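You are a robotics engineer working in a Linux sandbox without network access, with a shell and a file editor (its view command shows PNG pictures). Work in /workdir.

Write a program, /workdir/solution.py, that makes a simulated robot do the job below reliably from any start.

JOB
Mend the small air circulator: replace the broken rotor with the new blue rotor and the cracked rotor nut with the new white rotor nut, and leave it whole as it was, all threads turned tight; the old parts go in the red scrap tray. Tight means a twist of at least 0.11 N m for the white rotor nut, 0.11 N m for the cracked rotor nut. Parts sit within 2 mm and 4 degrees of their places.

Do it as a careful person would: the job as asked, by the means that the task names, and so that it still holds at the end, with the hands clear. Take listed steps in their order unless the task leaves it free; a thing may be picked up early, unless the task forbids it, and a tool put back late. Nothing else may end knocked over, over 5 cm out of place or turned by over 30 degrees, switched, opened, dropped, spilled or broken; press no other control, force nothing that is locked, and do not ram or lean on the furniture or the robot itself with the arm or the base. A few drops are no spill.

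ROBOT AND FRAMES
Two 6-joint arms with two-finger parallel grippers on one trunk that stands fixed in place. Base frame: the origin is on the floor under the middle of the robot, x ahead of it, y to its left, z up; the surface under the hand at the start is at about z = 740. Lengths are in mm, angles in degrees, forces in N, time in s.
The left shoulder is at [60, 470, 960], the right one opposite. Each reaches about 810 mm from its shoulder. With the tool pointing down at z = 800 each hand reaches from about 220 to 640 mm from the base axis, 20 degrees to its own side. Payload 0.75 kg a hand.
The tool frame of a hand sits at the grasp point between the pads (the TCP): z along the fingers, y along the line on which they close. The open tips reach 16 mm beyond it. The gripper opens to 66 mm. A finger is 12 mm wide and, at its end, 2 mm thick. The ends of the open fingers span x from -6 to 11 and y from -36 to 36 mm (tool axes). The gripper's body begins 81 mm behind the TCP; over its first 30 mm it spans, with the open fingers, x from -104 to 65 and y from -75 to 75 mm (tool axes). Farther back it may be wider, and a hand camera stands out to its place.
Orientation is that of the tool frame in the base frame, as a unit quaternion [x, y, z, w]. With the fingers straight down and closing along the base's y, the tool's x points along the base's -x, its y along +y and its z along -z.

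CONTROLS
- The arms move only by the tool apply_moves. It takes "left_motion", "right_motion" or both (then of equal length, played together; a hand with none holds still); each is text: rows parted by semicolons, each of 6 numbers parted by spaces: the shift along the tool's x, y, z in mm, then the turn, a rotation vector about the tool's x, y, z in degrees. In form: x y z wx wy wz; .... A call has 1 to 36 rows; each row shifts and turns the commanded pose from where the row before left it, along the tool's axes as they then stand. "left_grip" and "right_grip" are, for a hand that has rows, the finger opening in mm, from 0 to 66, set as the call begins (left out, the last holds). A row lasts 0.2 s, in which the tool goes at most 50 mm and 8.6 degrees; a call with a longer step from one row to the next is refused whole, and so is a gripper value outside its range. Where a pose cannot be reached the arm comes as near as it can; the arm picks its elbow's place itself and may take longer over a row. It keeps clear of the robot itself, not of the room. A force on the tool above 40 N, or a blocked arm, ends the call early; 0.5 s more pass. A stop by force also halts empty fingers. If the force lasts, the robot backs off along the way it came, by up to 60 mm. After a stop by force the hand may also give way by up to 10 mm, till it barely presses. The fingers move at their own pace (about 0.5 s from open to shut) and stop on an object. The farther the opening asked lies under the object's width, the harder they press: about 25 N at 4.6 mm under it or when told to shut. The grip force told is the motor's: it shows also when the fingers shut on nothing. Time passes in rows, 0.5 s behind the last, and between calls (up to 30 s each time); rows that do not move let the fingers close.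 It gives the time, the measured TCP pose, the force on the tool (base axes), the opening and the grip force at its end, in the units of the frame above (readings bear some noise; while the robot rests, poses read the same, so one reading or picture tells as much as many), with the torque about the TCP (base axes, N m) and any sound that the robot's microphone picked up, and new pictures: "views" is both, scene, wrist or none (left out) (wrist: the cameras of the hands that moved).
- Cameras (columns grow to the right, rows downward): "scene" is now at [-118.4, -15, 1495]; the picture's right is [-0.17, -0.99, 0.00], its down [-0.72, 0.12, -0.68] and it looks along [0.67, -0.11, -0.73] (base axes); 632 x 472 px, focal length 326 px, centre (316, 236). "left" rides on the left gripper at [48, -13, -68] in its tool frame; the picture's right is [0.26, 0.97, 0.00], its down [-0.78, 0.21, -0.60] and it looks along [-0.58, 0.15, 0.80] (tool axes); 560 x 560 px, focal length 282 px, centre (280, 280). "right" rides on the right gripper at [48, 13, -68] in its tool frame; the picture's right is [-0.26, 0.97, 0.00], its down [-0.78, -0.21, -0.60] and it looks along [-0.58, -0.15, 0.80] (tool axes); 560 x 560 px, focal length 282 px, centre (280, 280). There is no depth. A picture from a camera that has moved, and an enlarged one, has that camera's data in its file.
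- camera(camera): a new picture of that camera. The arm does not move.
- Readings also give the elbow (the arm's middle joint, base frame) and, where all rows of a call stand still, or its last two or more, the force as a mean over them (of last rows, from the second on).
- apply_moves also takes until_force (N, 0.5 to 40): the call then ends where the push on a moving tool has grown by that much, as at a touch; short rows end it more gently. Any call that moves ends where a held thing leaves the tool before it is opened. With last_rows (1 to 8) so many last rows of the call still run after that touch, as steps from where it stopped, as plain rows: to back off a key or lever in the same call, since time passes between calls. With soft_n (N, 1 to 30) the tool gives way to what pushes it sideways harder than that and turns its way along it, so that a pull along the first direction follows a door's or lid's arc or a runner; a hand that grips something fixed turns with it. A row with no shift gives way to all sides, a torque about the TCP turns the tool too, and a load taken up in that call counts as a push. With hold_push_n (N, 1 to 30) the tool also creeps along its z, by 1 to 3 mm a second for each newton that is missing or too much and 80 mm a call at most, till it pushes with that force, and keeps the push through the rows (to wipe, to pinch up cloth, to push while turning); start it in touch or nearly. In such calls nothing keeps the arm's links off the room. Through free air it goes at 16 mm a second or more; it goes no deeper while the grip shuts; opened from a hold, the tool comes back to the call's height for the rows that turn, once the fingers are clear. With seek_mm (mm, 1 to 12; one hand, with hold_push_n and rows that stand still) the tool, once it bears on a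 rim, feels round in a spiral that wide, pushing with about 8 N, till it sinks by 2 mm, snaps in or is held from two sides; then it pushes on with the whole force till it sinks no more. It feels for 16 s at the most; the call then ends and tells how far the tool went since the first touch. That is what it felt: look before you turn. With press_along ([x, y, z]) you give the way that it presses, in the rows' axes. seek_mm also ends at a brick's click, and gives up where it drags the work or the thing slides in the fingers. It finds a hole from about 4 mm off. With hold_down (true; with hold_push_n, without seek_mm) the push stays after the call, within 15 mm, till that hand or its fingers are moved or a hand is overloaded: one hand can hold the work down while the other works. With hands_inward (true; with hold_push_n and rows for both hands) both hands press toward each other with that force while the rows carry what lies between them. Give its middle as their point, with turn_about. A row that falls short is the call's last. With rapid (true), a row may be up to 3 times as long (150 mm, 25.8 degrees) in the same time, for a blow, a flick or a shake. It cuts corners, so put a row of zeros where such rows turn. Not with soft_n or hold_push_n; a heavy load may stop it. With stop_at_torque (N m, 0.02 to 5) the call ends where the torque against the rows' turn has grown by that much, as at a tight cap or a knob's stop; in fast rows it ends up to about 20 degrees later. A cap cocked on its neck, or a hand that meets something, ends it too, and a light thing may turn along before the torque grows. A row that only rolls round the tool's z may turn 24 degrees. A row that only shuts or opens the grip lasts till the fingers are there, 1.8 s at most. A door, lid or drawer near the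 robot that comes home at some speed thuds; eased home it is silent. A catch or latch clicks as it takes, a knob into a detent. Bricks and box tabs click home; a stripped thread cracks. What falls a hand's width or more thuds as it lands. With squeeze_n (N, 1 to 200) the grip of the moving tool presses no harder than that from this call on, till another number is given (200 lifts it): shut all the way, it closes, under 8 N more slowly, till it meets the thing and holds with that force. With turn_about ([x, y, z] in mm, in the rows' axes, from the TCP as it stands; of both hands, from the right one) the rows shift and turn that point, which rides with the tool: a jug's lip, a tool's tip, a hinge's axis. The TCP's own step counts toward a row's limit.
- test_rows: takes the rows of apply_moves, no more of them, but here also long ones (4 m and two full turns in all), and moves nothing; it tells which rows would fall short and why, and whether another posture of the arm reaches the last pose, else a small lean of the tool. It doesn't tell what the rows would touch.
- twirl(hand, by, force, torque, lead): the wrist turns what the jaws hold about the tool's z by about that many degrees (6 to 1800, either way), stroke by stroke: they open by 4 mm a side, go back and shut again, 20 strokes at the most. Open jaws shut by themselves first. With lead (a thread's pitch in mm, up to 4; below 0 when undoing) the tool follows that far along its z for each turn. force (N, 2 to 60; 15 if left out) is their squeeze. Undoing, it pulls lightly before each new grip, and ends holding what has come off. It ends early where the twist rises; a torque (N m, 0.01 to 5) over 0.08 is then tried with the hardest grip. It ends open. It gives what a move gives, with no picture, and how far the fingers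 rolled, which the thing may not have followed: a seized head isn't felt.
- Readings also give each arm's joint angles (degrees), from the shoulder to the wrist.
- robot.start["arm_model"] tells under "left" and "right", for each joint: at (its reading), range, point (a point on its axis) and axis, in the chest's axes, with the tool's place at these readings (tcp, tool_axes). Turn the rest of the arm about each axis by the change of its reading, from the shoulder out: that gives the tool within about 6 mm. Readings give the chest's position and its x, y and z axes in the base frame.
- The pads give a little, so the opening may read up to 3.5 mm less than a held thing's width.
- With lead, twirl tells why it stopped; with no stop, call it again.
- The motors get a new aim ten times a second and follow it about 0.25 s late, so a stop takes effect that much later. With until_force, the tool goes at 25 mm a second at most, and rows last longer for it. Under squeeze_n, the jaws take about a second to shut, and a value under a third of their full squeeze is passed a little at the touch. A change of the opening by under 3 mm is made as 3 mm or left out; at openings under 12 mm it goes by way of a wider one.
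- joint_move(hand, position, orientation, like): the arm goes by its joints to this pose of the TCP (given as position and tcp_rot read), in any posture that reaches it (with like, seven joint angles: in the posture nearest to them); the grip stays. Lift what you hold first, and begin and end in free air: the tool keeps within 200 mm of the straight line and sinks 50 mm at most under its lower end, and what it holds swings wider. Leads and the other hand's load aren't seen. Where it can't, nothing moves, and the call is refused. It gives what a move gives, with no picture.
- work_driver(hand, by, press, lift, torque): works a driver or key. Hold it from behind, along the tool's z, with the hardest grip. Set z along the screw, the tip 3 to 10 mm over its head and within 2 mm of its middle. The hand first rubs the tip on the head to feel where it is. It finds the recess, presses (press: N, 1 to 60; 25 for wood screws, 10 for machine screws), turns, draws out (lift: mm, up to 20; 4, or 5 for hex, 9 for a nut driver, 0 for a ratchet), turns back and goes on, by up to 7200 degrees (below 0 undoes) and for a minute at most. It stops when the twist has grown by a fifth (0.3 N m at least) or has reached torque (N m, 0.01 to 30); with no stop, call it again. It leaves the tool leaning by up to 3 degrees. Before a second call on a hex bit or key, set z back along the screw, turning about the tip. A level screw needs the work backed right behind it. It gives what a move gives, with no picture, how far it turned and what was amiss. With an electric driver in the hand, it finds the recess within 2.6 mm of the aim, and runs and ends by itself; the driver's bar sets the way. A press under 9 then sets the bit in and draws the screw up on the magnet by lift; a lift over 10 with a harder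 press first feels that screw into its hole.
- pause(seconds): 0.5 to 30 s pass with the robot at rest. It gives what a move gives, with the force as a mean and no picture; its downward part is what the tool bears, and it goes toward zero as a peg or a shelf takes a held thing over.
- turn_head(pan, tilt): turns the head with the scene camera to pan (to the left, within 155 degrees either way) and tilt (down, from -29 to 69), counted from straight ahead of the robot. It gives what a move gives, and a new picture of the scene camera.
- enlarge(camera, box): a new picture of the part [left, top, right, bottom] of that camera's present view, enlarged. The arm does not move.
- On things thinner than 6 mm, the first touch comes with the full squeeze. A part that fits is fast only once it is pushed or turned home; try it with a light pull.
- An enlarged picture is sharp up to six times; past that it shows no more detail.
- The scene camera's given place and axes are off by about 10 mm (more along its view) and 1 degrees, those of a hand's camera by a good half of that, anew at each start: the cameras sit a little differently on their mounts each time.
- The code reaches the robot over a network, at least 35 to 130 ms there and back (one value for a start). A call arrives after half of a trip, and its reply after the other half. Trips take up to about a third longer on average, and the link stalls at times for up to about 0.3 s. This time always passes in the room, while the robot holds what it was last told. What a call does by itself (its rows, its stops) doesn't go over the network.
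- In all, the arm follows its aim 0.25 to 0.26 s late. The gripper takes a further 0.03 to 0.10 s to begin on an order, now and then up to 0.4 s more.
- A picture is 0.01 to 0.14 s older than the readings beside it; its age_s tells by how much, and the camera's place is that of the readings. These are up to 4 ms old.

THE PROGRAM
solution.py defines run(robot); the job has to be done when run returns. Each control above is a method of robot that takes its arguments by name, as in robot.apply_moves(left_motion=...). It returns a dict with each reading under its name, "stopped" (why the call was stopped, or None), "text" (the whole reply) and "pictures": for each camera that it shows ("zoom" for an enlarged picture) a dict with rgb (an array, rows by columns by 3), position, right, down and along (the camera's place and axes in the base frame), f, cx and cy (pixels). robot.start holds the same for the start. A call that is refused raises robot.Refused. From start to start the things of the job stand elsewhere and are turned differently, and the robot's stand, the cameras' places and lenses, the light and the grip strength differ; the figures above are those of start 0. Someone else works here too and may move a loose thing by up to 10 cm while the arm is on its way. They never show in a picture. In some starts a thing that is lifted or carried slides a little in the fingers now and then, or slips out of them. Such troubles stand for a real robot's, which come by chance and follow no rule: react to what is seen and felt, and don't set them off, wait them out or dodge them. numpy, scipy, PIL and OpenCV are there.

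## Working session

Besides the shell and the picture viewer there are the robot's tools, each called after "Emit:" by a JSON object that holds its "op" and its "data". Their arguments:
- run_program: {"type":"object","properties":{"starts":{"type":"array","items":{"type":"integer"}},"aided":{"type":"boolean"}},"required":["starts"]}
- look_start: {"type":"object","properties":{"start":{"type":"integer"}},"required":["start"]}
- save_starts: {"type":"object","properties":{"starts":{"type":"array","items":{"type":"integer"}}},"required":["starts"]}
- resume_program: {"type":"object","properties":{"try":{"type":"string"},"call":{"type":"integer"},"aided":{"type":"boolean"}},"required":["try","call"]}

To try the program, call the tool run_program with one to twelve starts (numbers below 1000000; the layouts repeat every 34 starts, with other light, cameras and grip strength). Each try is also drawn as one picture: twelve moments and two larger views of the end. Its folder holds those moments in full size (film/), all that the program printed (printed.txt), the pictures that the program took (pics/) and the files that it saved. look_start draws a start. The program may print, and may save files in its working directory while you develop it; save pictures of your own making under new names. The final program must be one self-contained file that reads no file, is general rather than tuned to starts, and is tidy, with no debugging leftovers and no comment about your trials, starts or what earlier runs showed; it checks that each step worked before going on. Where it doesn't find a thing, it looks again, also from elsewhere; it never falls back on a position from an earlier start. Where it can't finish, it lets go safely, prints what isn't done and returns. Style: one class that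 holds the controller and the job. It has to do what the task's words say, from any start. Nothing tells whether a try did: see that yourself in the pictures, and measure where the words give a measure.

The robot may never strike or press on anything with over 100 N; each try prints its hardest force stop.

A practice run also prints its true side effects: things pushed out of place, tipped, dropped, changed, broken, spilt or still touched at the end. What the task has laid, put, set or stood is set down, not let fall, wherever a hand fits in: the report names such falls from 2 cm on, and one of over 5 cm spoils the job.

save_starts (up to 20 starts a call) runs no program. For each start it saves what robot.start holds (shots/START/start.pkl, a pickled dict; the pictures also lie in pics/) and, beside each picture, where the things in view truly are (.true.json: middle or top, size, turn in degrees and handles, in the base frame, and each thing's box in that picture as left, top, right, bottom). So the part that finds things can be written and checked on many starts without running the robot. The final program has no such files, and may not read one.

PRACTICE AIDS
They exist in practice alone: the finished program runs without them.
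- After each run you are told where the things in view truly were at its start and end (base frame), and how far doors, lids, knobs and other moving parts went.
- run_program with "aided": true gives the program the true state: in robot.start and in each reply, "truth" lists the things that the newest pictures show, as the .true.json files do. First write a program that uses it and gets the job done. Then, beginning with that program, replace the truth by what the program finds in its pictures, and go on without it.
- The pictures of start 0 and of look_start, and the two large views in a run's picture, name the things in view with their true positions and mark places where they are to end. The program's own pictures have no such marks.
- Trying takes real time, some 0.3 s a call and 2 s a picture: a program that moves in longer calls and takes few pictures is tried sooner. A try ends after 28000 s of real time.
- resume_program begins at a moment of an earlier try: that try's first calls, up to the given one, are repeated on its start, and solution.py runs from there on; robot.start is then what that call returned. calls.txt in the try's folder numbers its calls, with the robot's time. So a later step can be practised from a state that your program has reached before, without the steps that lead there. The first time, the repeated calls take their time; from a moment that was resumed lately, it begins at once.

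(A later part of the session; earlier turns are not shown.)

```bash
cd /workdir && cat src/vision.py
```

```text
    # ------------------------------------------------------------------ seeing

    def picture(self, camera, box=None):
        """A new white-balanced picture, in which the board's grey is about one."""
        if box is None:
            shot = self.call("camera", camera=camera)["pictures"][camera]
        else:
            shot = self.call("enlarge", camera=camera, box=[int(v) for v in box])["pictures"]["zoom"]
        return self.develop(camera, shot)

    def develop(self, camera, shot):
        image = cv2.GaussianBlur(shot["rgb"].astype(np.float32), (0, 0), 0.7)
        if camera not in self.greys:
            pixels = image[::4, ::4].reshape(-1, 3)
            level = pixels.mean(1)
            pixels = pixels[(level > 60) & (level < 215)]
            tint = np.ptp(pixels, axis=1) / pixels.mean(1)
            self.greys[camera] = np.median(pixels[tint <= np.percentile(tint, 30)], axis=0)
        axes = Rotation.from_matrix(np.transpose([shot["right"], shot["down"], shot["along"]])).as_matrix()
        return SimpleNamespace(image=image / self.greys[camera], focal=shot["f"], camera=camera,
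                               centre=np.array([shot["cx"], shot["cy"]]), size=np.array(image.shape[1::-1]),
                               pose=frame(shot["position"] - self.origin, axes),
                               hidden=np.zeros(image.shape[:2], np.uint8))

    def hide(self, view, points):
        """Leave out of the view all that lies behind the hull of these points, given in the camera's frame."""
        points = np.c_[points[:, :2], np.maximum(points[:, 2], 5)]
        cv2.fillConvexPoly(view.hidden, cv2.convexHull(self.project(view, points).astype(np.int32)), 1)

    def look(self, arm, place=None):
        """A picture from the hand's camera, with its calibrated pose; round a given place, enlarged twice."""
        box = None
        if place is not None:
            ray = carry(inv(self.tool(arm) @ self.lens(arm, arm.fit)), place)
            middle = np.clip(ray[:2] / max(ray[2], 1) * 282 + 280, 140, 420).round()
            box = np.r_[middle - 140, middle + 140]
        return self.place_view(arm, self.picture(arm.name, box))

    def overview(self):
        """A picture of the whole work place from the head's camera, with its calibrated pose."""
        view = self.picture("scene", [96, 71, 536, 401])
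        view.pose = view.pose @ self.head_error
        self.take_grey(view)
        return view

    def place_view(self, arm, view):
        lens = self.lens(arm, arm.fit)
        view.pose, view.q, view.hidden = self.tool(arm) @ lens, arm.q, 0 * view.hidden
        for side in (1, -1):
            self.hide(view, carry(inv(lens), (FINGER_HULL + [0, arm.gap / 2, 0]) * [1, side, 1]))
        return view

    @staticmethod
    def project(view, points):
        """Pixels for points given in the camera's frame."""
        return points[..., :2] / np.maximum(points[..., 2:], 1) * view.focal + view.centre

    @staticmethod
    def sample(image, pixels):
        pixels = np.clip(pixels - 0.5, -9, 9999).astype(np.float32)
        colours = cv2.remap(image, pixels, None, cv2.INTER_LINEAR, borderMode=cv2.BORDER_REPLICATE)
        return np.dstack([colours, np.log((colours[..., 0] + 0.08) / (colours[..., 1] + 0.08))])

    def shown(self, view, pixels):
        """Which pixels lie in the picture and clear of the fingers."""
        inside = ((pixels > 3) & (pixels < view.size - 3)).all(-1)
        index = np.clip(pixels, 0, view.size - 1).astype(int)
        return inside & (view.hidden[index[..., 1], index[..., 0]] == 0)

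    def take_grey(self, view):
        """Renew the white balance from the bare board, wherever the view shows enough of it."""
        x, y = np.meshgrid(np.arange(-165, 130, 8.0), np.arange(-290, 260, 8.0))
        pixels = self.project(view, carry(inv(view.pose), np.dstack([x, y, 0 * x])))
        colours = self.sample(view.image, pixels)[self.shown(view, pixels) & (np.hypot(x, y) > 130), :3]
        tints = np.log(colours + 0.02) - np.log(colours + 0.02).mean(1, keepdims=True)
        colours = colours[(np.abs(tints).max(1) < 0.2) & (colours.mean(1) > 0.5) & (colours.mean(1) < 1.5)]
        if len(colours) > 150:
            grey = np.median(colours, axis=0)
            self.greys[view.camera] = self.greys[view.camera] * grey
            view.image = view.image / grey

    def level_view(self, view, centre, span, cell):
        """The view laid on a level grid around the centre: its colours, which of them are shown, and their places."""
        steps = np.arange(-int(span / cell), int(span / cell) + 1) * cell
        x, y = np.meshgrid(steps, steps)
        places = np.dstack([x, y, 0 * x]) + centre
        pixels = self.project(view, carry(inv(view.pose), places))
        return self.sample(view.image, pixels), self.shown(view, pixels), places

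    def blob_map(self, view, colour, centre, radius, span, cell):
        """How well a level disc of this colour and size stands out, on a grid around the centre."""
        margin = int(3 * radius / cell)
        colours, shown, places = self.level_view(view, centre, span + margin * cell, cell)
        score = shown * (cv2.GaussianBlur(colours @ colour, (0, 0), 0.55 * radius / cell)
                         - cv2.GaussianBlur(colours @ colour, (0, 0), 1.4 * radius / cell))
        return score[margin:-margin, margin:-margin], places[margin:-margin, margin:-margin]

    def tint_map(self, view, thing, centre, span):
        """How well a patch of the thing's tint stands out, however it may lie, on a grid around the centre."""
        colours, shown, places = self.level_view(view, centre + 0.7 * thing.height * UP, span, 2)
        red, green, blue = np.log(colours[..., :3] + 0.08).transpose(2, 0, 1)
        misses = np.dstack([red - green, blue - green, 0.6 * green]) - thing.tint
        likeness = np.exp(-(misses ** 2).sum(-1) / 0.03)
        return (cv2.GaussianBlur(likeness * shown, (0, 0), thing.patch / 4)
                - cv2.GaussianBlur(likeness, (0, 0), thing.patch)), places

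    def scan(self, view, thing, pose, span, turns):
        """Try a thing's outline at shifts and turns round a pose. Gives the best score and its pose."""
        steps = np.arange(-(span // thing.pitch), span // thing.pitch + 1) * thing.pitch
        shifts = np.array([[x, y, 0] for x in steps for y in steps])
        best = (-1, pose)
        for turn in turns:
            turned = pose @ upright(0, turn)
            outline = placed(turned, thing.outline(carry(inv(turned), view.pose[:3, 3])))
            outline = outline[::len(outline) // 100 + 1]
            inner, outer = (self.project(view, carry(inv(view.pose), shifts[:, None] + outline[:, :3] + side))
                            for side in (-thing.pitch * outline[:, 6:9], thing.pitch * outline[:, 6:9]))
            drops = contrast(self.sample(view.image, inner), self.sample(view.image, outer), outline[:, 9:])
            scores = (np.clip(drops / 0.25, -0.3, 1) * self.shown(view, inner) * self.shown(view, outer)).mean(1)
            scores -= abs(turn) * 2e-4
            if scores.max() > best[0]:
                best = (scores.max(), shifted(turned, shifts[scores.argmax()]))
        return best

    def find_edges(self, view, relative, outline, reach):
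        """Search across each point of the outline for the place where its colour ends."""
        points = carry(relative, outline[:, :3])
        pixels = self.project(view, points)
        tangents, outs = (self.project(view, points + 0.01 * outline[:, k:k + 3] @ relative[:3, :3].T) - pixels
                          for k in (3, 6))
        normals = np.c_[-tangents[:, 1], tangents[:, 0]] / (norm(tangents, axis=1)[:, None] + 1e-12)
        normals *= np.sign((outs * normals).sum(1))[:, None]
        offsets = np.arange(-reach - 3, reach + 3.01, 0.5)
        colours = self.sample(view.image, pixels[:, None] + normals[:, None] * offsets[:, None])
        drops = contrast(colours[:, 3:-9], colours[:, 9:-3], outline[:, None, 9:])
        falls = contrast(colours[:, :-2], colours[:, 2:], outline[:, None, 9:])
        best = (drops * (1 - 0.3 * (offsets[6:-6] / reach) ** 2)).argmax(1)
        window = best[:, None] + np.arange(2, 11)
        weights = np.maximum(np.take_along_axis(falls, window - 1, 1), 0) ** 2 + 1e-12
        found = pixels + normals * ((weights * offsets[window]).sum(1) / weights.sum(1))[:, None]
        visible = self.shown(view, pixels) & (points[:, 2] > 15)
        return found, normals, visible, visible & (drops.max(1) > 0.07) & self.shown(view, found)

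    def match(self, view, relative, shape, spread, reach, start=None, grain=1):
        """Fit a shape's pose in the camera's frame to the edges in the view.

        The spread (deviations or a covariance, in the shape's frame) tells how sure the given pose is;
        reach and grain, in pixels, how far off its edges may lie at first and in the end.
        """
        prior = inv(spread if np.ndim(spread) == 2 else np.diag(np.square(spread)))
        step = np.zeros(6) if start is None else start
        reaches = [max(grain + 1, reach * 0.65 ** k) for k in range(int(np.log(max(reach / 2, 1)) / 0.43) + 3)]
        for reach in reaches:
            outline = shape(inv(relative @ nudge(step))[:3, 3])
            found, normals, visible, good = self.find_edges(view, relative @ nudge(step), outline, reach)

            def misses(x):
                pixels = self.project(view, carry(relative @ nudge(x), outline[good, :3]))
                return ((pixels - found[good]) * normals[good]).sum(1)

            scale = max(grain / 2, reach / 5)
            for _ in range(4):
                miss, jacobian = slopes(misses, step)
                weights = 1 / (scale ** 2 + miss ** 2) / 3
                information = jacobian.T @ (jacobian * weights[:, None])
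                step = step - np.linalg.solve(information + prior, jacobian.T @ (weights * miss) + prior @ step)
        pose = relative @ nudge(step)
        miss, jacobian = slopes(lambda x: misses(step_of(nudge(step) @ nudge(x))), np.zeros(6))
        weights = 1 / (scale ** 2 + miss ** 2) / 3
        hits = int((np.abs(miss) < grain).sum())
        return SimpleNamespace(pose=pose, hits=hits, share=hits / max(visible.sum(), 1), odds=step @ prior @ step,
                               information=jacobian.T @ (jacobian * weights[:, None]),
                               gradient=jacobian.T @ (weights * miss))

    # ------------------------------------------------------------------ calibrating

    def seen_from(self, arm, q, fit):
        """The work frame in the camera's frame; without joint angles, the tool's frame in it."""
        lens = self.lens(arm, fit)
        return inv(lens if q is None else self.tool(arm, q, fit) @ lens)

    def expected(self, arm, q):
        """What seen_from gives with the present calibration, and the covariance of that."""
        relative = self.seen_from(arm, q, arm.fit)
        jacobian = slopes(lambda fit: step_of(inv(relative) @ self.seen_from(arm, q, fit)), arm.fit)[1]
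        return relative, jacobian @ arm.doubt @ jacobian.T + self.view_noise(relative, q)

    @staticmethod
    def view_noise(relative, q):
        """The scatter that no calibration explains, as a covariance in the seen frame."""
        if q is None:
            return np.diag(np.square([0.4, 0.4, 0.4, 0.4, 0.4, 0.4]))
        ahead = relative.copy()
        ahead[2, 3] -= 80
        jacobian = slopes(lambda x: step_of(inv(ahead) @ nudge(x) @ ahead), np.zeros(6))[1]
        return jacobian @ np.diag(VIEW_NOISE ** 2) @ jacobian.T

    def learn(self, arm, q, result):
        """Add a matched view to the arm's calibration, and fit the calibration to all views."""
        damping = inv(np.eye(6) + result.information @ self.view_noise(result.pose, q))
        arm.views.append((q, inv(result.pose), damping @ result.information, damping @ result.gradient))
        for _ in range(2):
            information, gradient = np.diag(FIT_SPREAD ** -2), arm.fit / FIT_SPREAD ** 2
            for q, back, weight, pull in arm.views:
                miss, jacobian = slopes(lambda fit: step_of(back @ self.seen_from(arm, q, fit)), arm.fit)
                information = information + jacobian.T @ weight @ jacobian
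                gradient = gradient + jacobian.T @ (weight @ miss + pull)
            arm.doubt = inv(information)
            arm.fit = arm.fit - arm.doubt @ gradient

    def sight_fingers(self, arm, view):
        """Find the camera's place on the hand from the outline of the open fingers. Tells whether it did."""
        outline = np.vstack([
            edge(*(ends + [0, arm.gap / 2, 0]) * [1, side, 1], np.multiply(out, [1, side, 1]), DARK, count)
            for ends, out, count in zip(FINGER_EDGES, ([1, 1, 0], [0, -1, 1], [-1, -1, 0]), (20, 6, 30))
            for side in (1, -1)])
        shade = SimpleNamespace(**vars(view))
        shade.image, shade.hidden = np.clip(view.image, 0.35, 0.8), 0 * view.hidden
        relative, spread = self.expected(arm, None)
        result = max((self.match(shade, relative, lambda eye: outline, spread, reach) for reach in (60, 35, 15)),
                     key=lambda result: result.hits - 2 * result.odds)
        if result.share > 0.75:
            self.learn(arm, None, result)
            self.place_view(arm, view)
        return result.share > 0.75

    def sight_scene(self, arm, view, share):
        """Match the closed fan and the board in a view from the hand, and learn from it if this share of them fits."""
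        relative, spread = self.expected(arm, view.q)
        view.pose = inv(relative)
        marks = self.scene_outline(view.pose[:3, 3])[::5, :3]
        marks = marks[self.shown(view, self.project(view, carry(relative, marks)))]
        if len(marks) < 6:
            return False
        jacobian = slopes(lambda x: self.project(view, carry(relative @ nudge(x), marks)).ravel(), np.zeros(6))[1]
        blur = np.sqrt(np.percentile(((jacobian @ spread) * jacobian).sum(1), 80))
        start = self.first_guess(view, relative, spread) if blur > 3 and len(arm.views) < 3 else None
        result = self.match(view, relative, self.scene_outline, 2 * spread, np.clip(3 * blur, 5, 12), start)
        if result.hits < 40 or result.share < share or result.odds > 25:
            return False
        self.learn(arm, view.q, result)
        return True

    @staticmethod
    def scene_outline(eye):
        """The edges of the board, the empty pin holders and the closed fan."""
        (x0, y0), (x1, y1) = BOARD
        rim = ring(104.2 * UP, 82, WHITE, 120)
        return np.vstack([
            edge([x1, y0, 0], [x1, y1, 0], [1, 0, 0], DARK, 75), edge([x0, y0, 0], [x1, y0, 0], [0, -1, 0], DARK, 33),
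            edge([x0, y1, 0], [x1, y1, 0], [0, 1, 0], DARK, 33), rim[np.abs(rim[:, 0]) > 14],
            far_side(ring(134.2 * UP, 20.9, TEAL, 48), eye),
            *[ring(holder + 12 * UP, 3.3, DARK, 24) for holder in HOLDERS],
            *[rectangle(holder + 12 * UP, (11.06, 11.06), ORANGE + WHITE, 10) for holder in HOLDERS],
            *[far_side(ring(lug + 115.9 * UP, 8.5, ORANGE, 32), eye) for lug in LUGS]])

    def first_guess(self, view, relative, spread):
        """A first step toward the fan's pose in the view, from the coloured hub and pins."""
        marks, pixels = [], []
        for colour, centre, radius in self.coloured_marks():
            score, places = self.blob_map(view, colour, centre, radius, 55, 1.5)
            best = np.unravel_index(score.argmax(), score.shape)
            if score[best] > 0.12:
                marks.append(centre)
                pixels.append(self.project(view, carry(relative, places[best])))
        step = np.zeros(6)
        for scale in (40, 20, 10, 5, 3, 3) if marks else ():
            miss, jacobian = slopes(
                lambda x: (self.project(view, carry(relative @ nudge(x), marks)) - pixels).ravel(), step)
            weights = np.repeat(1 / (1 + (norm(miss.reshape(-1, 2), axis=1) / scale) ** 2), 2) / 9
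            step = step - np.linalg.solve(jacobian.T @ (jacobian * weights[:, None]) + inv(spread),
                                          jacobian.T @ (weights * miss) + inv(spread) @ step)
        return step

    @staticmethod
    def coloured_marks():
        return [(TEAL, 133 * UP, 21)] + [(ORANGE, lug + 114 * UP, 9) for lug in LUGS]

    def find_fan(self):
        """Find the fan with the head's camera and put the work frame there."""
        self.call("turn_head", pan=-8, tilt=50)
        view = self.picture("scene", [96, 71, 536, 401])
        middle = np.array([480, -130, BOARD_HEIGHT]) - self.origin
        maps = [self.blob_map(view, colour, centre + middle, radius, 280, 3)
                for colour, centre, radius in self.coloured_marks()]
        score = np.prod([np.clip(score, 0, 0.4) for score, _ in maps], axis=0)
        best = np.unravel_index(score.argmax(), score.shape)
        if score[best] < 0.08 ** 3:
            raise Setback("the fan isn't seen")
        shift = maps[0][1][best] * [1, 1, 0]
        self.origin, view.pose = self.origin + shift, shifted(view.pose, -shift)
        result = self.match(view, inv(view.pose), self.scene_outline, [6, 6, 12, 1.2, 1.2, 1.2], 10)
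        if result.share < 0.4:
            raise Setback("the fan's board isn't seen")
        self.head_error = inv(result.pose @ view.pose)

    def calibrate(self, arm, outlooks):
        """Look at the scene from these outlooks; a doubtful view waits till the clear ones have been learnt."""
        doubtful, fingers = [], False
        for place, turn, lean, distance in outlooks:
            self.travel(arm, self.outlook(arm, place, turn, lean, distance), grip=66)
            view = self.look(arm, place if distance < 80 else None)
            if distance >= 80:
                self.take_grey(view)
                fingers = fingers or self.sight_fingers(arm, view)
            if not self.sight_scene(arm, view, 0.72):
                doubtful.append(view)
        if not fingers or sum(not self.sight_scene(arm, view, 0.5) for view in doubtful) > 0.4 * len(outlooks):
            arm.fit, arm.doubt, arm.views = np.zeros(18), np.diag(FIT_SPREAD ** 2), []
            raise Setback("the %s hand's camera doesn't see the fan as expected" % arm.name)

    def outlook(self, arm, place, turn, lean, distance):
        """A pose that points at the place from a distance, drawn back and leaning as far as the reach needs."""
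        azimuth = self.azimuth(arm, place)
        for extra in range(60):
            pose = aim(place - 3 * extra * along(azimuth), azimuth + turn, lean + extra / 2) @ frame(-distance * UP)
            if self.joints_for(arm, pose) is not None:
                break
        return pose
```

```bash
cd /workdir && cat src/parts.py
```

```text
    # ------------------------------------------------------------------ the things

    @staticmethod
    def make_thing(name, outline, pitch, state="fixed", seat=None, level=0, turns=(0,), grain=1.0, **sizes):
        """A thing that can be found by its outline, searched in steps of its pitch and at these turns.

        A loose thing also has a radius, a height, and a tint (log of red and of blue over green, and of brightness)
        on a patch of some radius. A part has the width and height of its grip, a seat in the fan,
        the height over that seat at which it enters it, and how far in it must be to have found its way.
        """
        return SimpleNamespace(name=name, outline=outline, pitch=pitch, state=state, seat=seat, level=level,
                               turns=turns, grain=grain, pose=frame(level * UP), proud=0, refuted=[],
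                               seen=state != "missing", shaken=False, **sizes)

    def make_parts(self):
        make = self.make_thing
        nut = dict(pitch=2.5, seat=100 * UP, grain=3, radius=14, height=18, width=24.2, grip=5, entry=10, bite=1.8,
                   pinch=0, room=2.5, core=9, patch=12)
        rotor = dict(pitch=4, seat=72 * UP, turns=range(-36, 36, 6), radius=63, height=28, width=30.8, grip=18,
                     entry=38, bite=4, pinch=1.5, room=0.6, core=12, patch=40)
        self.fan = make("fan", self.fan_outline, 2, radius=101)
        self.rim = make("fan's rim", self.round_outline, 2, radius=101)
        self.lugs = make("lugs", self.lug_outline, 1.5)
        self.tray = make("scrap tray", tray_outline, 8, "missing", turns=range(-90, 90, 6), grain=2.5, radius=85,
                         height=8, patch=90, tint=(0.65, -0.09, -0.07))
        self.pins = [make("guard pin", partial(silhouette, PIN, RED), 1.5, "fitted", lug + 93 * UP, grain=1.5,
                          radius=9, height=25, width=14.3, grip=16.5, entry=11, bite=7, pinch=0.5, core=17, latched=True,
                          patch=8, tint=(0.44, -0.63, 0.1))
                     for lug in LUGS]
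        self.guard = make("guard", self.guard_outline, 3, "fitted", 94 * UP, turns=range(-90, 90, 3),
                          radius=101, height=42, width=40.7, grip=33, entry=7, bite=4.2, pinch=3, room=3, core=38,
                          patch=24, tint=(-0.36, 0, 0))
        self.old_nut = make("cracked rotor nut", lambda eye: self.nut_outline(self.old_nut, RED, eye), state="fitted",
                            tint=(0.35, -0.32, -0.17), **nut)
        self.new_nut = make("white rotor nut", lambda eye: self.nut_outline(self.new_nut, WHITE, eye), state="missing",
                            tint=(0.02, -0.05, 0.41), **nut)
        self.old_rotor = make("broken rotor", partial(rotor_outline, YELLOW), state="fitted", tint=(0.12, -0.46, 0.2), **rotor)
        self.new_rotor = make("blue rotor", partial(rotor_outline, BLUE), state="missing", tint=(-0.37, 0.27, 0.15), **rotor)
        self.parts = [*self.pins, self.guard, self.old_nut, self.old_rotor, self.new_nut, self.new_rotor]
        self.follow_fan()

    def fan_outline(self, eye):
        if self.guard.state != "fitted":
            return np.vstack([rim_outline(100, 2.9, 102), ring(100 * UP, 74.9, DARK, 60)])
        rows = rim_outline(104.2, 3.35)
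        for pin, lug in zip(self.pins, LUGS):
            if pin.state == "fitted":
                head = far_side(ring(lug + 115.9 * UP, 8.5, ORANGE, 40), eye)
                rows = np.vstack([rows[norm((rows[:, :3] - lug)[:, :2], axis=1) > 13], head])
        return rows

    def round_outline(self, eye):
        """What the fan shows at any turn."""
        if self.guard.state != "fitted":
            return np.vstack([ring(100 * UP, 82, WHITE, 120), ring(100 * UP, 74.9, DARK, 60)])
        return np.vstack([ring(104.2 * UP, 82, WHITE, 120), far_side(ring(134.2 * UP, 20.9, TEAL, 48), eye)])

    def lug_outline(self, eye):
        rows = self.fan_outline(eye)
        return rows[norm(rows[:, :2], axis=1) > 83]

    def guard_outline(self, eye):
        """The hub, and for the turn the pins or bare lugs. Pins hang straight in the held guard, else they may lean."""
        held = self.guard.state == "held"
        bare = [pin.state != "fitted" for pin in self.pins]
        rows = [far_side(ring(40.2 * UP, 20.9, TEAL, 60 if held or any(bare) else 180), eye)]
        rim = rim_outline(10.2, 3.35)
        for empty, lug in zip(bare, LUGS):
            if empty:
                rows += [edge(0.92 * lug + [10 * side, 0, 10.2], 1.07 * lug + [10 * side, 0, 10.2], [side, 0, 0], WHITE, 8)
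                         for side in (1, -1)]
            else:
                foot = lug - 0.8 * held * UP
                rows.append(placed(frame(foot), silhouette(PIN[3:], RED, eye - foot))[::1 if held else 2])
                rim = rim[norm((rim[:, :3] - lug)[:, :2], axis=1) > 13]
        return np.vstack(rows + [rim] * (held or any(bare)))

    @staticmethod
    def nut_outline(nut, colour, eye):
        """In the hand's shade a nut's own colour doesn't stand out."""
        return silhouette(NUT, ANY if nut.state == "held" else colour, eye)

    def seat_of(self, part):
        """Where a part's foot belongs: in the fan, or for a pin in the guard, wherever that stands."""
        if part in self.pins and self.guard.state == "loose":
            return carry(self.guard.pose, part.seat - self.guard.seat)
        return carry(self.fan.pose, part.seat)

    def follow_fan(self):
        for part in self.parts:
            if part.state == "fitted":
                part.pose, part.level = self.fan.pose @ frame(part.seat + part.proud * UP), part.seat[2] + part.proud

    def locate(self, view, thing, span):
        """Measure a standing thing within span of where it is believed to be. Tells whether it is there."""
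        body = self.fan if thing is self.rim else thing
        pose = upright(np.r_[body.pose[:2, 3], body.level], turn_of(body.pose))
        pose = self.scan(view, thing, pose, span, thing.turns)[1]
        relative = inv(view.pose) @ pose
        distance = norm(carry(relative, thing.outline(inv(relative)[:3, 3])[:, :3]), axis=1).mean()
        doubt = 8 if thing.shaken else 1 if view.camera == "right" else 3
        turn = 4 if len(thing.turns) > 1 else 1.5 if thing is self.fan else 0.01
        result = self.match(view, relative, thing.outline, [4, 4, 0.8 * doubt, 0.3 * doubt, 0.3 * doubt, turn],
                            max(4, 1.5 * thing.pitch * view.focal / distance), grain=thing.grain)
        found = result.hits >= 15 and result.share > 0.55 and result.odds < 25
        if found:
            body.pose = view.pose @ result.pose
        if body is self.fan:
            self.follow_fan()
        return found

    def sight(self, arm, thing, span=10):
        """Take a picture from the hand and locate the thing in it."""
        view = self.look(arm, thing.pose[:3, 3] + 10 * UP if thing.radius < 20 else None)
        if arm.held:
            relative = inv(self.lens(arm, arm.fit)) @ arm.held.in_hand
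            self.hide(view, carry(relative, arm.held.outline(inv(relative)[:3, 3])[:, :3]))
        return self.locate(view, thing, span)

    def confirm(self, arm, thing, span=14):
        if not self.sight(arm, thing, span):
            raise Setback("the %s isn't seen where it should be" % thing.name)

    def survey(self):
        """Measure the fan from above its middle: its place by the rim, then its turn by the lugs."""
        arm, fan = self.right, self.fan
        self.park(self.left)
        for _ in range(4):
            heading = turn_of(fan.pose)
            pose = aim(fan.pose[:3, 3] + 8 * along(heading), heading)
            self.travel(arm, self.raised(arm, pose, self.safe_height()), grip=66)
            view = self.look(arm)
            if self.locate(view, self.rim, 60):
                score, fan.pose = self.scan(view, self.lugs, fan.pose, 0, np.arange(-60, 110) - heading)
                if score > (0.35 if abs(turn_of(fan.pose) - heading) < 4 else 0.7) and self.locate(view, fan, 2):
                    return
        raise Setback("the fan isn't seen where it should be")

    def measure_hold(self, arm):
        """Measure how the held part sits in the fingers. Tells whether it was seen."""
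        part = arm.held
        view = self.look(arm, carry(self.tool(arm), self.pinch(part)) if part.radius < 20 else None)
        pinch = inv(part.in_hand) @ frame(self.pinch(part))
        jacobian = slopes(lambda x: step_of(pinch @ nudge(x) @ inv(pinch)), np.zeros(6))[1]
        spread = jacobian @ np.diag(np.square([2, 0.5, 2, 0.7, 3, 3 if part.radius > 20 else 1])) @ jacobian.T
        relative = inv(self.lens(arm, arm.fit)) @ part.in_hand
        starts = [(2, 0), (5, 0), (10, 0)] + [(4, turn) for turn in (-3, 3) if part is self.guard]
        result = max((self.match(view, relative, part.outline, spread * reach / 2, reach * view.focal / 110,
                                 np.eye(6)[5] * turn, part.grain) for reach, turn in starts),
                     key=lambda result: result.hits - result.odds)
        seen = result.hits >= 15 and result.share > 0.6
        if seen:
            part.in_hand = self.lens(arm, arm.fit) @ result.pose
        return seen

    def lose(self, arm):
        """The held part is gone from the fingers: expect it below them. A falling guard may throw its pins out."""
        part, arm.held = arm.held, None
        for thing in [part] + self.pins * (part is self.guard):
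            thing.state, thing.pose = "fallen", frame(self.tool(arm)[:3, 3] * [1, 1, 0])
        raise Setback("the %s slipped out of the fingers" % part.name)

    def search(self, thing):
        """Look for a missing thing with the head and from a hand where it last was; then from the hands all over."""
        places = [thing.pose[:3, 3] * [1, 1, 0]] if thing.seen else []
        if len(thing.refuted) > 1:
            places += [np.array([20.0, y, 0]) for y in (-380, -130, 100, 330)]
        views = []
        for place in places:
            for arm in sorted(self.arms, key=lambda arm: norm(place - self.mount(arm)[:3, 3])):
                if arm.views and not arm.held:
                    self.park(self.other(arm))
                    self.travel(arm, self.outlook(arm, place, 0, 0, 220), grip=66)
                    views.append(self.look(arm))
                    break
        for arm in self.arms:
            self.park(arm)
        score, place, view = max((self.likeliest(view, thing) for view in views + [self.overview()]),
                                 key=lambda find: find[0])
        if score < 0.15:
            thing.refuted.append(self.fan.pose[:2, 3])
            raise Setback("the %s isn't seen" % thing.name)
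        thing.state, thing.level, thing.seen = "loose", self.floor(place), True
        guess = upright(np.r_[place, thing.level], turn_of(thing.pose))
        score, pose = self.scan(view, thing, guess, thing.patch, thing.turns)
        thing.pose = pose if score > 0.3 else guess

    def likeliest(self, view, thing):
        """The best score for the thing's tint in the view, with its place and the view."""
        for x, y, radius, top in self.bulk(thing):
            hull = np.vstack([ring([x, y, 0], 0.8 * radius, ANY), ring([x, y, top], radius + 2, ANY)])
            self.hide(view, carry(inv(view.pose), hull[:, :3]))
        score, places = self.tint_map(view, thing, -30 * along(90), 560)
        places = places[..., :2]
        on_board = ((BOARD[0] + 12 < places) & (places < BOARD[1] - 12)).all(-1)
        near = thing.seen & (norm(places - thing.pose[:2, 3], axis=-1) < 130)
        score *= (np.abs(places[..., 0]) < 220) * (0.2 + 0.4 * near + 0.4 * (on_board | (thing is self.guard)))
        for place in thing.refuted[1:]:
            score *= norm(places - place, axis=-1) > 15
        best = np.unravel_index(score.argmax(), score.shape)
        return score[best] / (1 if thing.seen else 0.6), places[best], view

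    def examine(self, part):
        """Find a fallen part, and measure how it lies."""
        try:
            self.search(part)
            place = part.pose[:3, 3] + part.height * UP
        except Setback:
            place = self.fan.pose[:3, 3] + 80 * UP
        part.state = "fallen"
        for _ in range(2):
            views, aimed = self.look_round(place, part), place
            place = self.middle_of(views, part, aimed)
            if norm(place - aimed) < 45:
                break
        tilts = range(0, 181 if part.radius < 20 else 76, 15)
        poses = [frame(place, spin(tilt * along(way))) @ frame(-part.core * UP)
                 for tilt in tilts for way in np.linspace(0, 360, int(2.5 + 23 * np.sin(np.radians(tilt))))[1:]]
        turns = part.turns[::len(part.turns) // 13 + 1]
        scans = [[self.scan(view, part, pose, 3 * part.pitch, turns) for view in views] for pose in poses]
        scans.sort(key=lambda finds: -sum(score for score, _ in finds))
        share, pose = max((self.match_views(views, part, pose) for finds in scans[:5] for _, pose in finds),
                          key=lambda find: find[0])
        if share < 0.5:
            part.refuted.append(part.pose[:2, 3])
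            raise Setback("it isn't seen how the %s lies" % part.name)
        part.pose, part.level = pose, self.floor(pose[:3, 3])
        part.refuted.clear()

    def look_round(self, place, part):
        """Views of a place from three sides, from the nearer hand."""
        arm = min(self.arms, key=lambda arm: norm(place - self.mount(arm)[:3, 3]))
        self.park(self.other(arm))
        views = []
        for turn in (-80, 0, 80):
            distance = max(110 + part.radius, self.safe_height() - place[2])
            self.travel(arm, self.outlook(arm, place, turn, 12, distance), grip=66)
            views.append(self.look(arm, place if part.radius < 20 else None))
        return views

    def middle_of(self, views, part, near):
        """The point near a place at which these views agree best on the part's tint."""
        finds = []
        for height in range(-10 - int(0.7 * part.height), 150, 4):
            maps = [self.tint_map(view, part, np.r_[near[:2], height], 90 + part.patch) for view in views]
            score, places = np.mean([score for score, _ in maps], axis=0), maps[0][1]
            in_fan = norm((places - self.fan.pose[:3, 3])[..., :2], axis=-1) < 50
            score *= ~in_fan | (places[..., 2] > 30 + 2 * part.core)
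            finds.append((score.max(), places.reshape(-1, 3)[score.argmax()]))
        return max(finds, key=lambda find: find[0])[1]

    def match_views(self, views, part, pose):
        """Fit a part's whole pose to several views. Gives the share of its outline that fits, and the pose."""
        for reach in (2.5 * part.pitch, part.pitch, part.pitch / 2):
            spread, shares = np.diag(np.square([1, 1, 1, 2, 2, 2])) * reach ** 2, []
            for view in views:
                relative = inv(view.pose) @ pose
                result = self.match(view, relative, part.outline, spread, reach * view.focal / norm(relative[:3, 3]), grain=1.3)
                pose, spread = view.pose @ result.pose, inv(inv(spread) + result.information) + 0.2 * np.eye(6)
                shares.append(result.share)
        return np.mean(shares), pose

    def floor(self, place):
        """The height of the tray's floor at this place, or the board's, or that of the table beside it."""
        if self.tray.seen and self.beside_tray(place) < 0:
            return TRAY_FLOOR
        return 0 if (BOARD[0] < place[:2]).all() and (place[:2] < BOARD[1]).all() else GUARD_REST[2]

    def beside_tray(self, place):
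        """How far places lie outside the tray's rim."""
        return (np.abs((place[..., :2] - self.tray.pose[:2, 3]) @ self.tray.pose[:2, :2]) - TRAY).max(-1)

    # ------------------------------------------------------------------ planning

    @staticmethod
    def pinch(part):
        """The point between the pads that lies on the held part's axis."""
        return np.array([part.pinch, 0, 11.0])

    def grip_pose(self, part, place, heading, lean, roll=0):
        """The tool's pose for holding the part upright with its foot at the place."""
        height = part.grip + 8 * np.sin(np.radians(abs(lean))) + 5 * np.cos(np.radians(lean))
        return aim(place + height * UP, heading, lean) @ upright(0, -roll) @ frame(-self.pinch(part))

    @staticmethod
    def carry_pose(part, target, heading):
        """The tool's pose that stands the held part at the target; without a heading, turned like it, too."""
        tool = inv(part.in_hand)
        if heading is None:
            return target @ tool
        return upright(target[:3, 3], heading + 90 - bearing(tool[:3, 1])) @ tool

    def bulk(self, but):
        """Upright cylinders round all that stands about, but for one part."""
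        rows = [np.c_[carry(self.fan.pose, FAN_BULK[:, :3] * [1, 1, 0])[:, :2], FAN_BULK[:, 2:]],
                [[x, y, 16, 12] for x, y, _ in HOLDERS]]
        for part in self.parts:
            if part is not but and (part.state == "loose" or part.state == "fitted" == self.guard.state):
                radius = 72 if part is self.guard and but in self.pins and but.state == "held" else part.radius
                rows.append([[*part.pose[:2, 3], radius, part.level + part.height]])
        return np.vstack(rows)

    def clearance(self, arm, part, pose):
        """How far the open hand keeps from all else at this pose; for a fallen part, the fingers go where it lies."""
        fingers = mirrored(FINGER_CORNERS + [0, part.width / 2 + 7, 0])
        points = carry(pose, np.vstack([fingers, mirrored(BODY_CORNERS), carry(arm.lens, CAMERA_CORNERS)]))
        bulk = self.bulk(part)
        beside = norm(points[:, None, :2] - bulk[:, :2], axis=2) - bulk[:, 2]
        rooms = np.maximum(beside - 2, points[:, 2:] - bulk[:, 3]).min(1)
        body = points[len(fingers):]
        ground = np.where(self.beside_tray(body) < 25, 27, 5)
        return min((body[:, 2] - ground).min(), rooms[len(fingers) * (part.state == "fallen"):].min())

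    def heading_for(self, arm, part, place, lean):
        """The most fitting heading at which the arm can hold the part at this place and above it, or None."""
        best = self.azimuth(arm, place)
        if part is self.guard:
            turn = turn_of(self.fan.pose) if place[2] > 50 else turn_of(part.pose) * (part.state == "loose")
            headings = [turn + GUARD_HEADING]
        elif part in self.pins and place[2] > 50:
            headings = np.linspace(turn_of(self.fan.pose), best, 5)
        else:
            headings = best + np.array(sorted(range(-150, 151, 15), key=abs))
        poses = [self.grip_pose(part, place, heading, lean) for heading in headings]
        rooms = [10 if place[2] > 50 else min(self.clearance(arm, part, pose), 10) for pose in poses]
        for k in sorted(range(len(poses)), key=lambda k: 0.4 * k - rooms[k]):
            if rooms[k] > 3 and all(self.joints_for(arm, shifted(poses[k], lift * UP), 10) is not None
                                    for lift in (part.entry + 26, 0)):
                return headings[k]
        return None

    def plan(self, arm, part, places, leans=range(0, 51, 5)):
        """The least lean at which the arm can hold the part at all these places, with a heading for each."""
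        for lean in leans:
            headings = [self.heading_for(arm, part, place, lean) for place in places]
            if None not in headings:
                return SimpleNamespace(lean=lean, headings=headings)
        return None

    def plan_fallen(self, part):
        """The arm, lean and tool pose for a fallen part: fingers level, and as nearly along its axis as may be."""
        small, way = part.radius < 20, bearing(part.pose[2, :3])
        for lean in sorted(range(-140, 141, 5) if small else range(-30, 31, 10), key=abs):
            choices = []
            for heading in way + np.arange(0, 360, 15):
                pose = part.pose @ (aim(part.height / 2 * UP, heading, lean) @ frame(-self.pinch(part)) if small
                                    else self.grip_pose(part, 0, heading, lean))
                pose = shifted(pose, max(part.level + 2 - carry(pose, FINGER_EDGES)[..., 2].min(), 0) * UP)
                for arm in [self.right] if part is self.guard else self.arms:
                    room = self.clearance(arm, part, pose)
                    if abs(pose[2, 1]) < 0.15 and room > 3 and all(
                            self.joints_for(arm, pose @ frame(-back * UP), 10) is not None for back in (0, HOVER)):
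                        roll = abs(self.joints_for(arm, pose)[5])
                        choices.append((roll / 30 + arm.side * 10 - min(room, 10), arm, lean, pose))
            if choices:
                return min(choices, key=lambda choice: choice[0])[1:]
        raise Setback("neither hand can get at the %s" % part.name)

    def least_lean(self, part, heading, spare=4):
        """How far the right hand must lean to reach a part on the fan at this heading, with some reach to spare."""
        for lean in range(45):
            pose = self.grip_pose(part, part.pose[:3, 3] + 8 * UP, heading, lean)
            if self.joints_for(self.right, pose, spare) is not None:
                break
        return lean

    def free_spot(self, part):
        """A free spot on the board that both arms reach, with the fingers as upright as may be."""
        arms, bulk = self.arms, self.bulk(part)
        spots = [np.array([x, y, 0.0]) for x in range(-160, -50, 10) for y in range(-100, 300, 10)]
        spots.sort(key=lambda spot: max(norm(spot - self.mount(arm)[:3, 3]) for arm in arms))
        for margin, leans in ((20, (0, 10)), (20, (20,)), (10, (0, 10, 20, 30, 40))):
            for spot in spots:
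                room = min((norm(bulk[:, :2] - spot[:2], axis=1) - bulk[:, 2]).min(), self.beside_tray(spot))
                if room > part.radius + margin and all(
                        self.plan(arm, part, [spot], [part.lean] if arm.held is part else leans) for arm in arms):
                    return spot
        raise Setback("there is no room to set the %s down" % part.name)
```

```bash
cd /workdir && sed -n 1,340p src/job.py
```

```text
    # ------------------------------------------------------------------ handling

    def approach(self, arm, part, heading, lean, roll=0):
        """Look at the part from just above, and bring the open fingers round it. Gives their pose there."""
        fitted = part.state == "fitted"
        for _ in range(3):
            place = part.pose[:3, 3]
            pose = self.grip_pose(part, place, heading, lean, roll)
            self.travel(arm, self.raised(arm, pose, pose[2, 3] + HOVER), grip=part.width + 14)
            if fitted and part not in self.pins:
                self.confirm(arm, self.rim)
            if not (part is self.guard and fitted or self.sight(arm, part, 7 if fitted else 30)):
                if part not in self.pins and (part.shaken or not fitted):
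                    part.state = "fallen" if fitted or part.refuted else "missing"
                    part.refuted.append(place[:2])
                part.shaken = True
                raise Setback("the %s isn't where it was seen" % part.name)
            if norm(part.pose[:3, 3] - place) < 10:
                break
        part.refuted.clear()
        pose = self.grip_pose(part, part.pose[:3, 3], heading, lean, roll)
        if part.level < 50 and self.clearance(arm, part, pose) < 2:
            raise Setback("there is no room for the hand at the %s" % part.name)
        self.close_in(arm, part, pose)
        return pose

    def close_in(self, arm, part, pose):
        if not (self.move(arm, pose) and self.centre(arm, self.pinch(part), carry(pose, self.pinch(part)))):
            raise Setback("the fingers met something on the way to the %s" % part.name)

    def seize(self, arm, part, pose):
        """Sink the open fingers to this pose or till they touch, and take the part: so deep, it may slide a little."""
        self.lower(arm, self.pinch(part), carry(pose, self.pinch(part)), 1)
        self.shut_on(arm, part)
        self.take_over(arm, part)

    def shut_on(self, arm, part):
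        self.set_grip(arm, 0)
        if abs(arm.gap - part.width) > 3.2:
            self.set_grip(arm, part.width + 14)
            raise Setback("the fingers didn't close on the %s" % part.name)

    def take_over(self, arm, part):
        """Note that the part now rides with the hand, midway between the pads."""
        part.in_hand = inv(self.tool(arm)) @ part.pose
        part.in_hand[1, 3] -= carry(part.in_hand, (part.grip + 5) * UP)[1]
        arm.held, part.state, part.shaken = part, "held", False

    def pick(self, arm, part, plan):
        lift = part.entry + 15 if part.state == "fitted" else 15
        self.seize(arm, part, shifted(self.approach(arm, part, plan.headings[0], plan.lean), -part.room * UP))
        if part is self.guard and part.level > 50 and self.holds_fast(arm, 6):
            self.release(arm, "fitted", part.level)
            for pin in self.pins:
                pin.latched = None
            raise Setback("the guard is still held by a pin")
        self.rise(arm, lift)

    def release(self, arm, state, level):
        part, arm.held = arm.held, None
        pose = self.tool(arm) @ part.in_hand
        part.pose, part.level, part.state = upright(np.r_[pose[:2, 3], level], turn_of(pose)), level, state
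        self.set_grip(arm, part.width + 14)
        self.follow_fan()
        self.rise(arm, part.height - part.grip + 10)

    def set_down(self, arm, target, heading):
        part = arm.held
        self.travel(arm, shifted(self.carry_pose(part, target, heading), 30 * UP))
        stands = self.measure_hold(arm) and part not in self.pins
        self.move(arm, shifted(self.carry_pose(part, target, heading), -0.5 * UP), pace=10, free=False)
        self.release(arm, "loose" if stands else "fallen", target[2, 3])

    def land(self, arm, heading, offset=0):
        """Bring the held part over its seat and step it down till it is blocked. Yields its place from the seat's mouth."""
        part = arm.held

        def over(height):
            place = self.seat_of(part) + offset + (part.entry + height) * UP
            return self.carry_pose(part, frame(place, self.fan.pose[:3, :3]), heading)

        self.travel(arm, over(24))
        if not self.measure_hold(arm):
            raise Setback("the %s isn't seen in the fingers" % part.name)
        if part is self.new_nut:
            self.confirm(arm, self.rim, 8)
        elif part in self.pins:
            self.sight(arm, self.guard, 6)
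        self.move(arm, over(12))
        foot, mouth = part.in_hand[:3, 3], self.seat_of(part) + part.entry * UP
        place, lag = carry(self.tool(arm), foot) - mouth, 0
        while lag < (4 if self.now[arm.name + "_wrist_force"][2] > 3.5 else 16) and not self.stop:
            yield place
            skew = turn_of(inv(self.fan.pose) @ self.tool(arm) @ part.in_hand) * (heading is None)
            self.glide(arm, foot, (place - offset) * (place[2] > 0), skew * (place[2] > 0))
            before, place = place, carry(self.tool(arm), foot) - mouth
            lag = max(0, lag + FINE_STEP - (before - place)[2])

    def insert(self, arm, heading):
        """Put the held part into its seat. Where it is blocked, come down anew on the likeliest untried spot."""
        part = arm.held
        spots = np.array([[x, y, 0] for x in range(-12, 13) for y in range(-12, 13)]) / 3
        odds = np.exp(-norm(spots, axis=1) ** 2 / 3.5)
        for _ in range(7):
            for place in self.land(arm, heading, spots[(np.exp(-norm(spots[:, None] - spots, axis=2) ** 4) @ odds).argmax()]):
                if place[2] < -part.bite - 2.5:
                    break
            depth = -place[2]
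            if part is self.new_nut and depth > -1:
                mouth = self.seat_of(part) + part.entry * UP
                depth = mouth[2] - self.lower(arm, part.in_hand[:3, 3], mouth + np.r_[place[:2], -4.5], 4)
            if depth > part.bite or part is self.new_nut and depth > -1 and self.holds_fast(arm):
                return
            odds *= 1 - 0.85 * np.exp(-norm((spots - place)[:, :2], axis=1) ** 4)
        raise Setback("the %s doesn't go into its place" % part.name)

    def pin_depths(self):
        """How deep in their holes the pins that hang in the held guard should be."""
        guard = inv(self.fan.pose) @ self.tool(self.right) @ self.guard.in_hand
        return self.guard.seat[2] + self.guard.entry - carry(guard, LUGS)[:, 2]

    def pin_patches(self):
        """How the pins in the held guard look from the hand: the log of their brightness, on a dark ground."""
        view = self.look(self.right)
        view.pose, view.hidden = inv(self.tool(self.right) @ self.guard.in_hand) @ view.pose, 0 * view.hidden
        patches = [self.level_view(view, lug + 17 * UP, 24, 0.5) for lug in LUGS]
        return np.array([shown * (colours @ [1, 0, -1.8, 0] > 0.06) * (4 + np.log(colours[..., 0] + 0.05))
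                         for colours, shown, _ in patches])

    def pins_enter(self):
        """Step the guard down till both pins are well into their holes. Tells whether they still hang as they did."""
        hanging, checked = None, 1.3
        for _ in self.land(self.right, None):
            depths = self.pin_depths()
            if hanging is None:
                hanging = self.pin_patches()
            elif depths.max() > checked + 0.5:
                patches, checked = self.pin_patches(), depths.max()
                if ((np.abs(patches - hanging) > 0.25).sum((1, 2)) > (patches + hanging > 0).sum((1, 2)) / 3 + 10).any():
                    break
                if depths.min() > 2.8:
                    return True
        return False

    def land_guard(self):
        """Lower the guard onto the fan. A pin left beside its hole would topple, so draw back from any such landing."""
        arm, guard = self.right, self.guard
        for _ in range(8):
            if self.pins_enter():
                foot = guard.in_hand[:3, 3]
                goal = np.r_[carry(self.tool(arm), foot)[:2], self.seat_of(guard)[2] - 2]
                self.lower(arm, foot, goal, 3)
                if self.pin_depths().min() < guard.entry - 1.5:
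                    self.rock(arm, 1.5)
                    self.lower(arm, foot, goal, 4)
                if self.pin_depths().min() > guard.bite:
                    return
        raise Setback("the guard doesn't go into its place")

    def holds_fast(self, arm, force=4):
        """Pull lightly on the held part. Tells whether it stayed; otherwise the hand is a little higher now."""
        foot = arm.held.in_hand[:3, 3]
        low = carry(self.tool(arm), foot)
        for pull in range(0, force + 1, 2):
            self.creep(arm, foot, low + 5 * UP, -pull)
            if carry(self.tool(arm), foot)[2] > low[2] + 2.8:
                return False
        self.relax(arm)
        return True

    def need(self, arm, part, places, leans=range(0, 51, 5)):
        plan = self.plan(arm, part, places, leans)
        if plan is None:
            raise Setback("the %s hand finds no way to hold the %s" % (arm.name, part.name))
        self.park(self.other(arm))
        return plan

    def carry_to(self, arm, part, place):
        """Pick the part up unless it is in the hand. Gives the heading for holding it at the place."""
        if arm.held is not part:
            plan = self.need(arm, part, [part.pose[:3, 3], place])
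            part.lean = plan.lean
            self.pick(arm, part, plan)
        return self.need(arm, part, [place], [part.lean]).headings[0]

    def bring_within_reach(self, arm, part, place, leans):
        """Have a part stand where this arm can pick it up for the place, moving it with either arm if need be."""
        if not self.plan(arm, part, [part.pose[:3, 3], place], leans):
            plans = [(plan.lean, k) for k, other in enumerate(self.arms)
                     if (plan := self.plan(other, part, [part.pose[:3, 3]]))]
            if not plans:
                raise Setback("neither hand can get at the %s" % part.name)
            self.set_aside(self.arms[min(plans)[1]], part)
            self.retrieve(part)

    def set_aside(self, arm, part):
        """Set a part down: the guard on its rest, any other where both hands reach it."""
        spot = GUARD_REST if part is self.guard else self.free_spot(part)
        heading = self.carry_to(arm, part, spot)
        self.set_down(arm, frame(spot), None if part is self.guard else heading)

    # ------------------------------------------------------------------ fallen parts

    def retrieve(self, part):
        """Find a part that is missing. One that has fallen is stood up again; a pin goes back into the guard."""
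        if part.state == "missing":
            self.search(part)
        for _ in range(4):
            if part.state == "fallen":
                self.examine(part)
                part.state = self.state_of(part)
            if part.state != "fallen":
                return
            arm = self.lift_fallen(part)
            if part in self.pins and arm is self.right and self.plan(arm, part, [self.seat_of(part)], [part.lean]):
                self.insert(arm, self.carry_to(arm, part, self.seat_of(part)))
                self.release(arm, "fitted", part.level)
                return
            if part.radius < 20:
                part.lean = np.clip(part.lean, -30, 45)
                part.in_hand = inv(self.grip_pose(part, 0, 0, part.lean))
            self.set_aside(arm, part)
            part.state = "fallen"
        raise Setback("the %s doesn't stand up" % part.name)

    def state_of(self, part):
        """What has become of a fallen part, by the pose in which it was seen."""
        place, middle = part.pose[:3, 3], carry(part.pose, part.core * UP)
        if part in (self.old_nut, self.old_rotor) and self.beside_tray(middle) < -0.8 * part.radius and middle[2] < 30:
            return "scrapped"
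        if tilt_of(part.pose) > (15 if part.radius < 20 else 3):
            return "fallen"
        if part is self.old_nut and norm((place - self.seat_of(part))[:2]) < 3:
            part.proud = np.clip(place[2] - part.seat[2], 1, THREAD_LENGTH)
            return "fitted"
        stands = abs(place[2] - part.level) < 4 and part not in self.pins
        return "loose" if stands and (part is not self.guard or norm(place - GUARD_REST) < 30) else "fallen"

    def lift_fallen(self, part):
        """Pick a part up however it lies. Gives the arm that holds it."""
        arm, part.lean, pose = self.plan_fallen(part)
        self.park(self.other(arm))
        self.travel(arm, pose @ frame(-HOVER * UP), grip=part.width + 14)
        self.close_in(arm, part, pose)
        self.seize(arm, part, pose)
        if part is self.guard and part.in_hand[1, 1] < 0:
            part.in_hand = part.in_hand @ upright(0, 180)
        self.rise(arm, max(self.safe_height() + part.radius - pose[2, 3], 20))
        return arm

    def check_pins(self):
        """See whether the guard on its rest has both pins, and put back any that fell out."""
        arm, guard = self.right, self.guard
        for _ in range(5):
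            self.travel(arm, self.outlook(arm, guard.pose[:3, 3], 0, 0, 150), grip=66)
            view = self.look(arm)
            if not self.locate(view, guard, 30):
                guard.state = "fallen"
                raise Setback("the guard isn't seen on its rest")
            for pin in self.pins:
                if self.blob_map(view, RED, self.seat_of(pin) + 20 * UP, 8, 4, 1)[0].max() > 0.1:
                    pin.state = "fitted"
                elif pin.state == "fitted":
                    pin.state, pin.pose = "fallen", guard.pose
            if all(pin.state == "fitted" for pin in self.pins):
                return
            self.retrieve(next(pin for pin in self.pins if pin.state != "fitted"))
        raise Setback("a guard pin doesn't stay in its lug")

    # ------------------------------------------------------------------ turning

    def stand_over(self, part, roll):
        """Bring the open right hand round a part on the fan's axis, as upright as the reach allows."""
        heading = self.azimuth(self.right, part.pose[:3, 3])
        part.lean = self.least_lean(part, heading, 15)
        self.park(self.left)
        self.approach(self.right, part, heading, part.lean, roll)

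    def twist(self, part, roll, push=0, pace=21):
        """Roll the right hand to this angle from its arm's bearing, while it pushes down on the part."""
        arm = self.right
        path = np.linspace(arm.q, np.r_[arm.q[:5], -roll], int(abs(roll + arm.q[5]) / pace) + 2)
        self.follow(arm, [arm.q] * (2 if push else 0) + list(path), wound=self.winding(arm, self.pinch(part), push),
                    rapid=True)
        if self.stop and "left the tool" not in self.stop:
            raise Setback("the hand was stopped at the %s" % part.name)

    def let_go(self, part):
        self.relax(self.right)
        self.set_grip(self.right, part.width + 14)

    def wrench(self, part, turn, push):
        """Turn a part on the fan's axis while pushing down on it. Gives how far the fan turned along."""
        before = turn_of(self.fan.pose)
        self.stand_over(part, -turn / 2)
        self.shut_on(self.right, part)
        self.twist(part, turn / 2, push, pace=4)
        self.let_go(part)
        self.fan.pose = self.fan.pose @ upright(0, turn / 2)
        self.survey()
        return wrapped(turn_of(self.fan.pose) - before)

    def turn_fan_back(self):
        """Turn the closed fan by the guard's hub to how it stood; should the hub slip, bear some of its weight."""
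        for pull in (1, 2, 3, 4):
            turn = turn_of(self.fan.pose)
            if abs(turn) > 12:
                self.wrench(self.guard, -turn, -pull)
        if abs(turn_of(self.fan.pose)) > 25:
            raise Setback("the fan doesn't turn back on its board")

    def swing_back(self, nut, roll):
        """Let go of the nut, turn the open hand back and centre it for the next stroke."""
        arm, point = self.right, self.pinch(nut)
        self.let_go(nut)
        self.twist(nut, roll)
        if not self.sight(arm, self.rim, 6):
            self.confirm(arm, self.rim, 24)
        if not self.centre(arm, point, carry(self.grip_pose(nut, nut.pose[:3, 3], 0, nut.lean), point)):
            raise Setback("the hand doesn't come to rest round the %s" % nut.name)

    def follow_thread(self, nut, turn):
        nut.proud = np.clip(nut.proud + turn / 360 * THREAD_PITCH, 0, THREAD_LENGTH)
        self.follow_fan()

    def unscrew(self):
        arm, nut = self.right, self.old_nut
        self.survey()
        for push in (10, 16, 22) if nut.proud == 0 else ():
            turned = self.wrench(nut, 28, push)
            if turned < 8:
                break
            self.wrench(nut, -turned, 0)
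        self.stand_over(nut, -STROKE)
        turns = nut.proud / THREAD_PITCH
        while turns < 2 * THREAD_LENGTH / THREAD_PITCH:
            self.shut_on(arm, nut)
            self.twist(nut, STROKE, 8)
            self.follow_thread(nut, 2 * STROKE)
```

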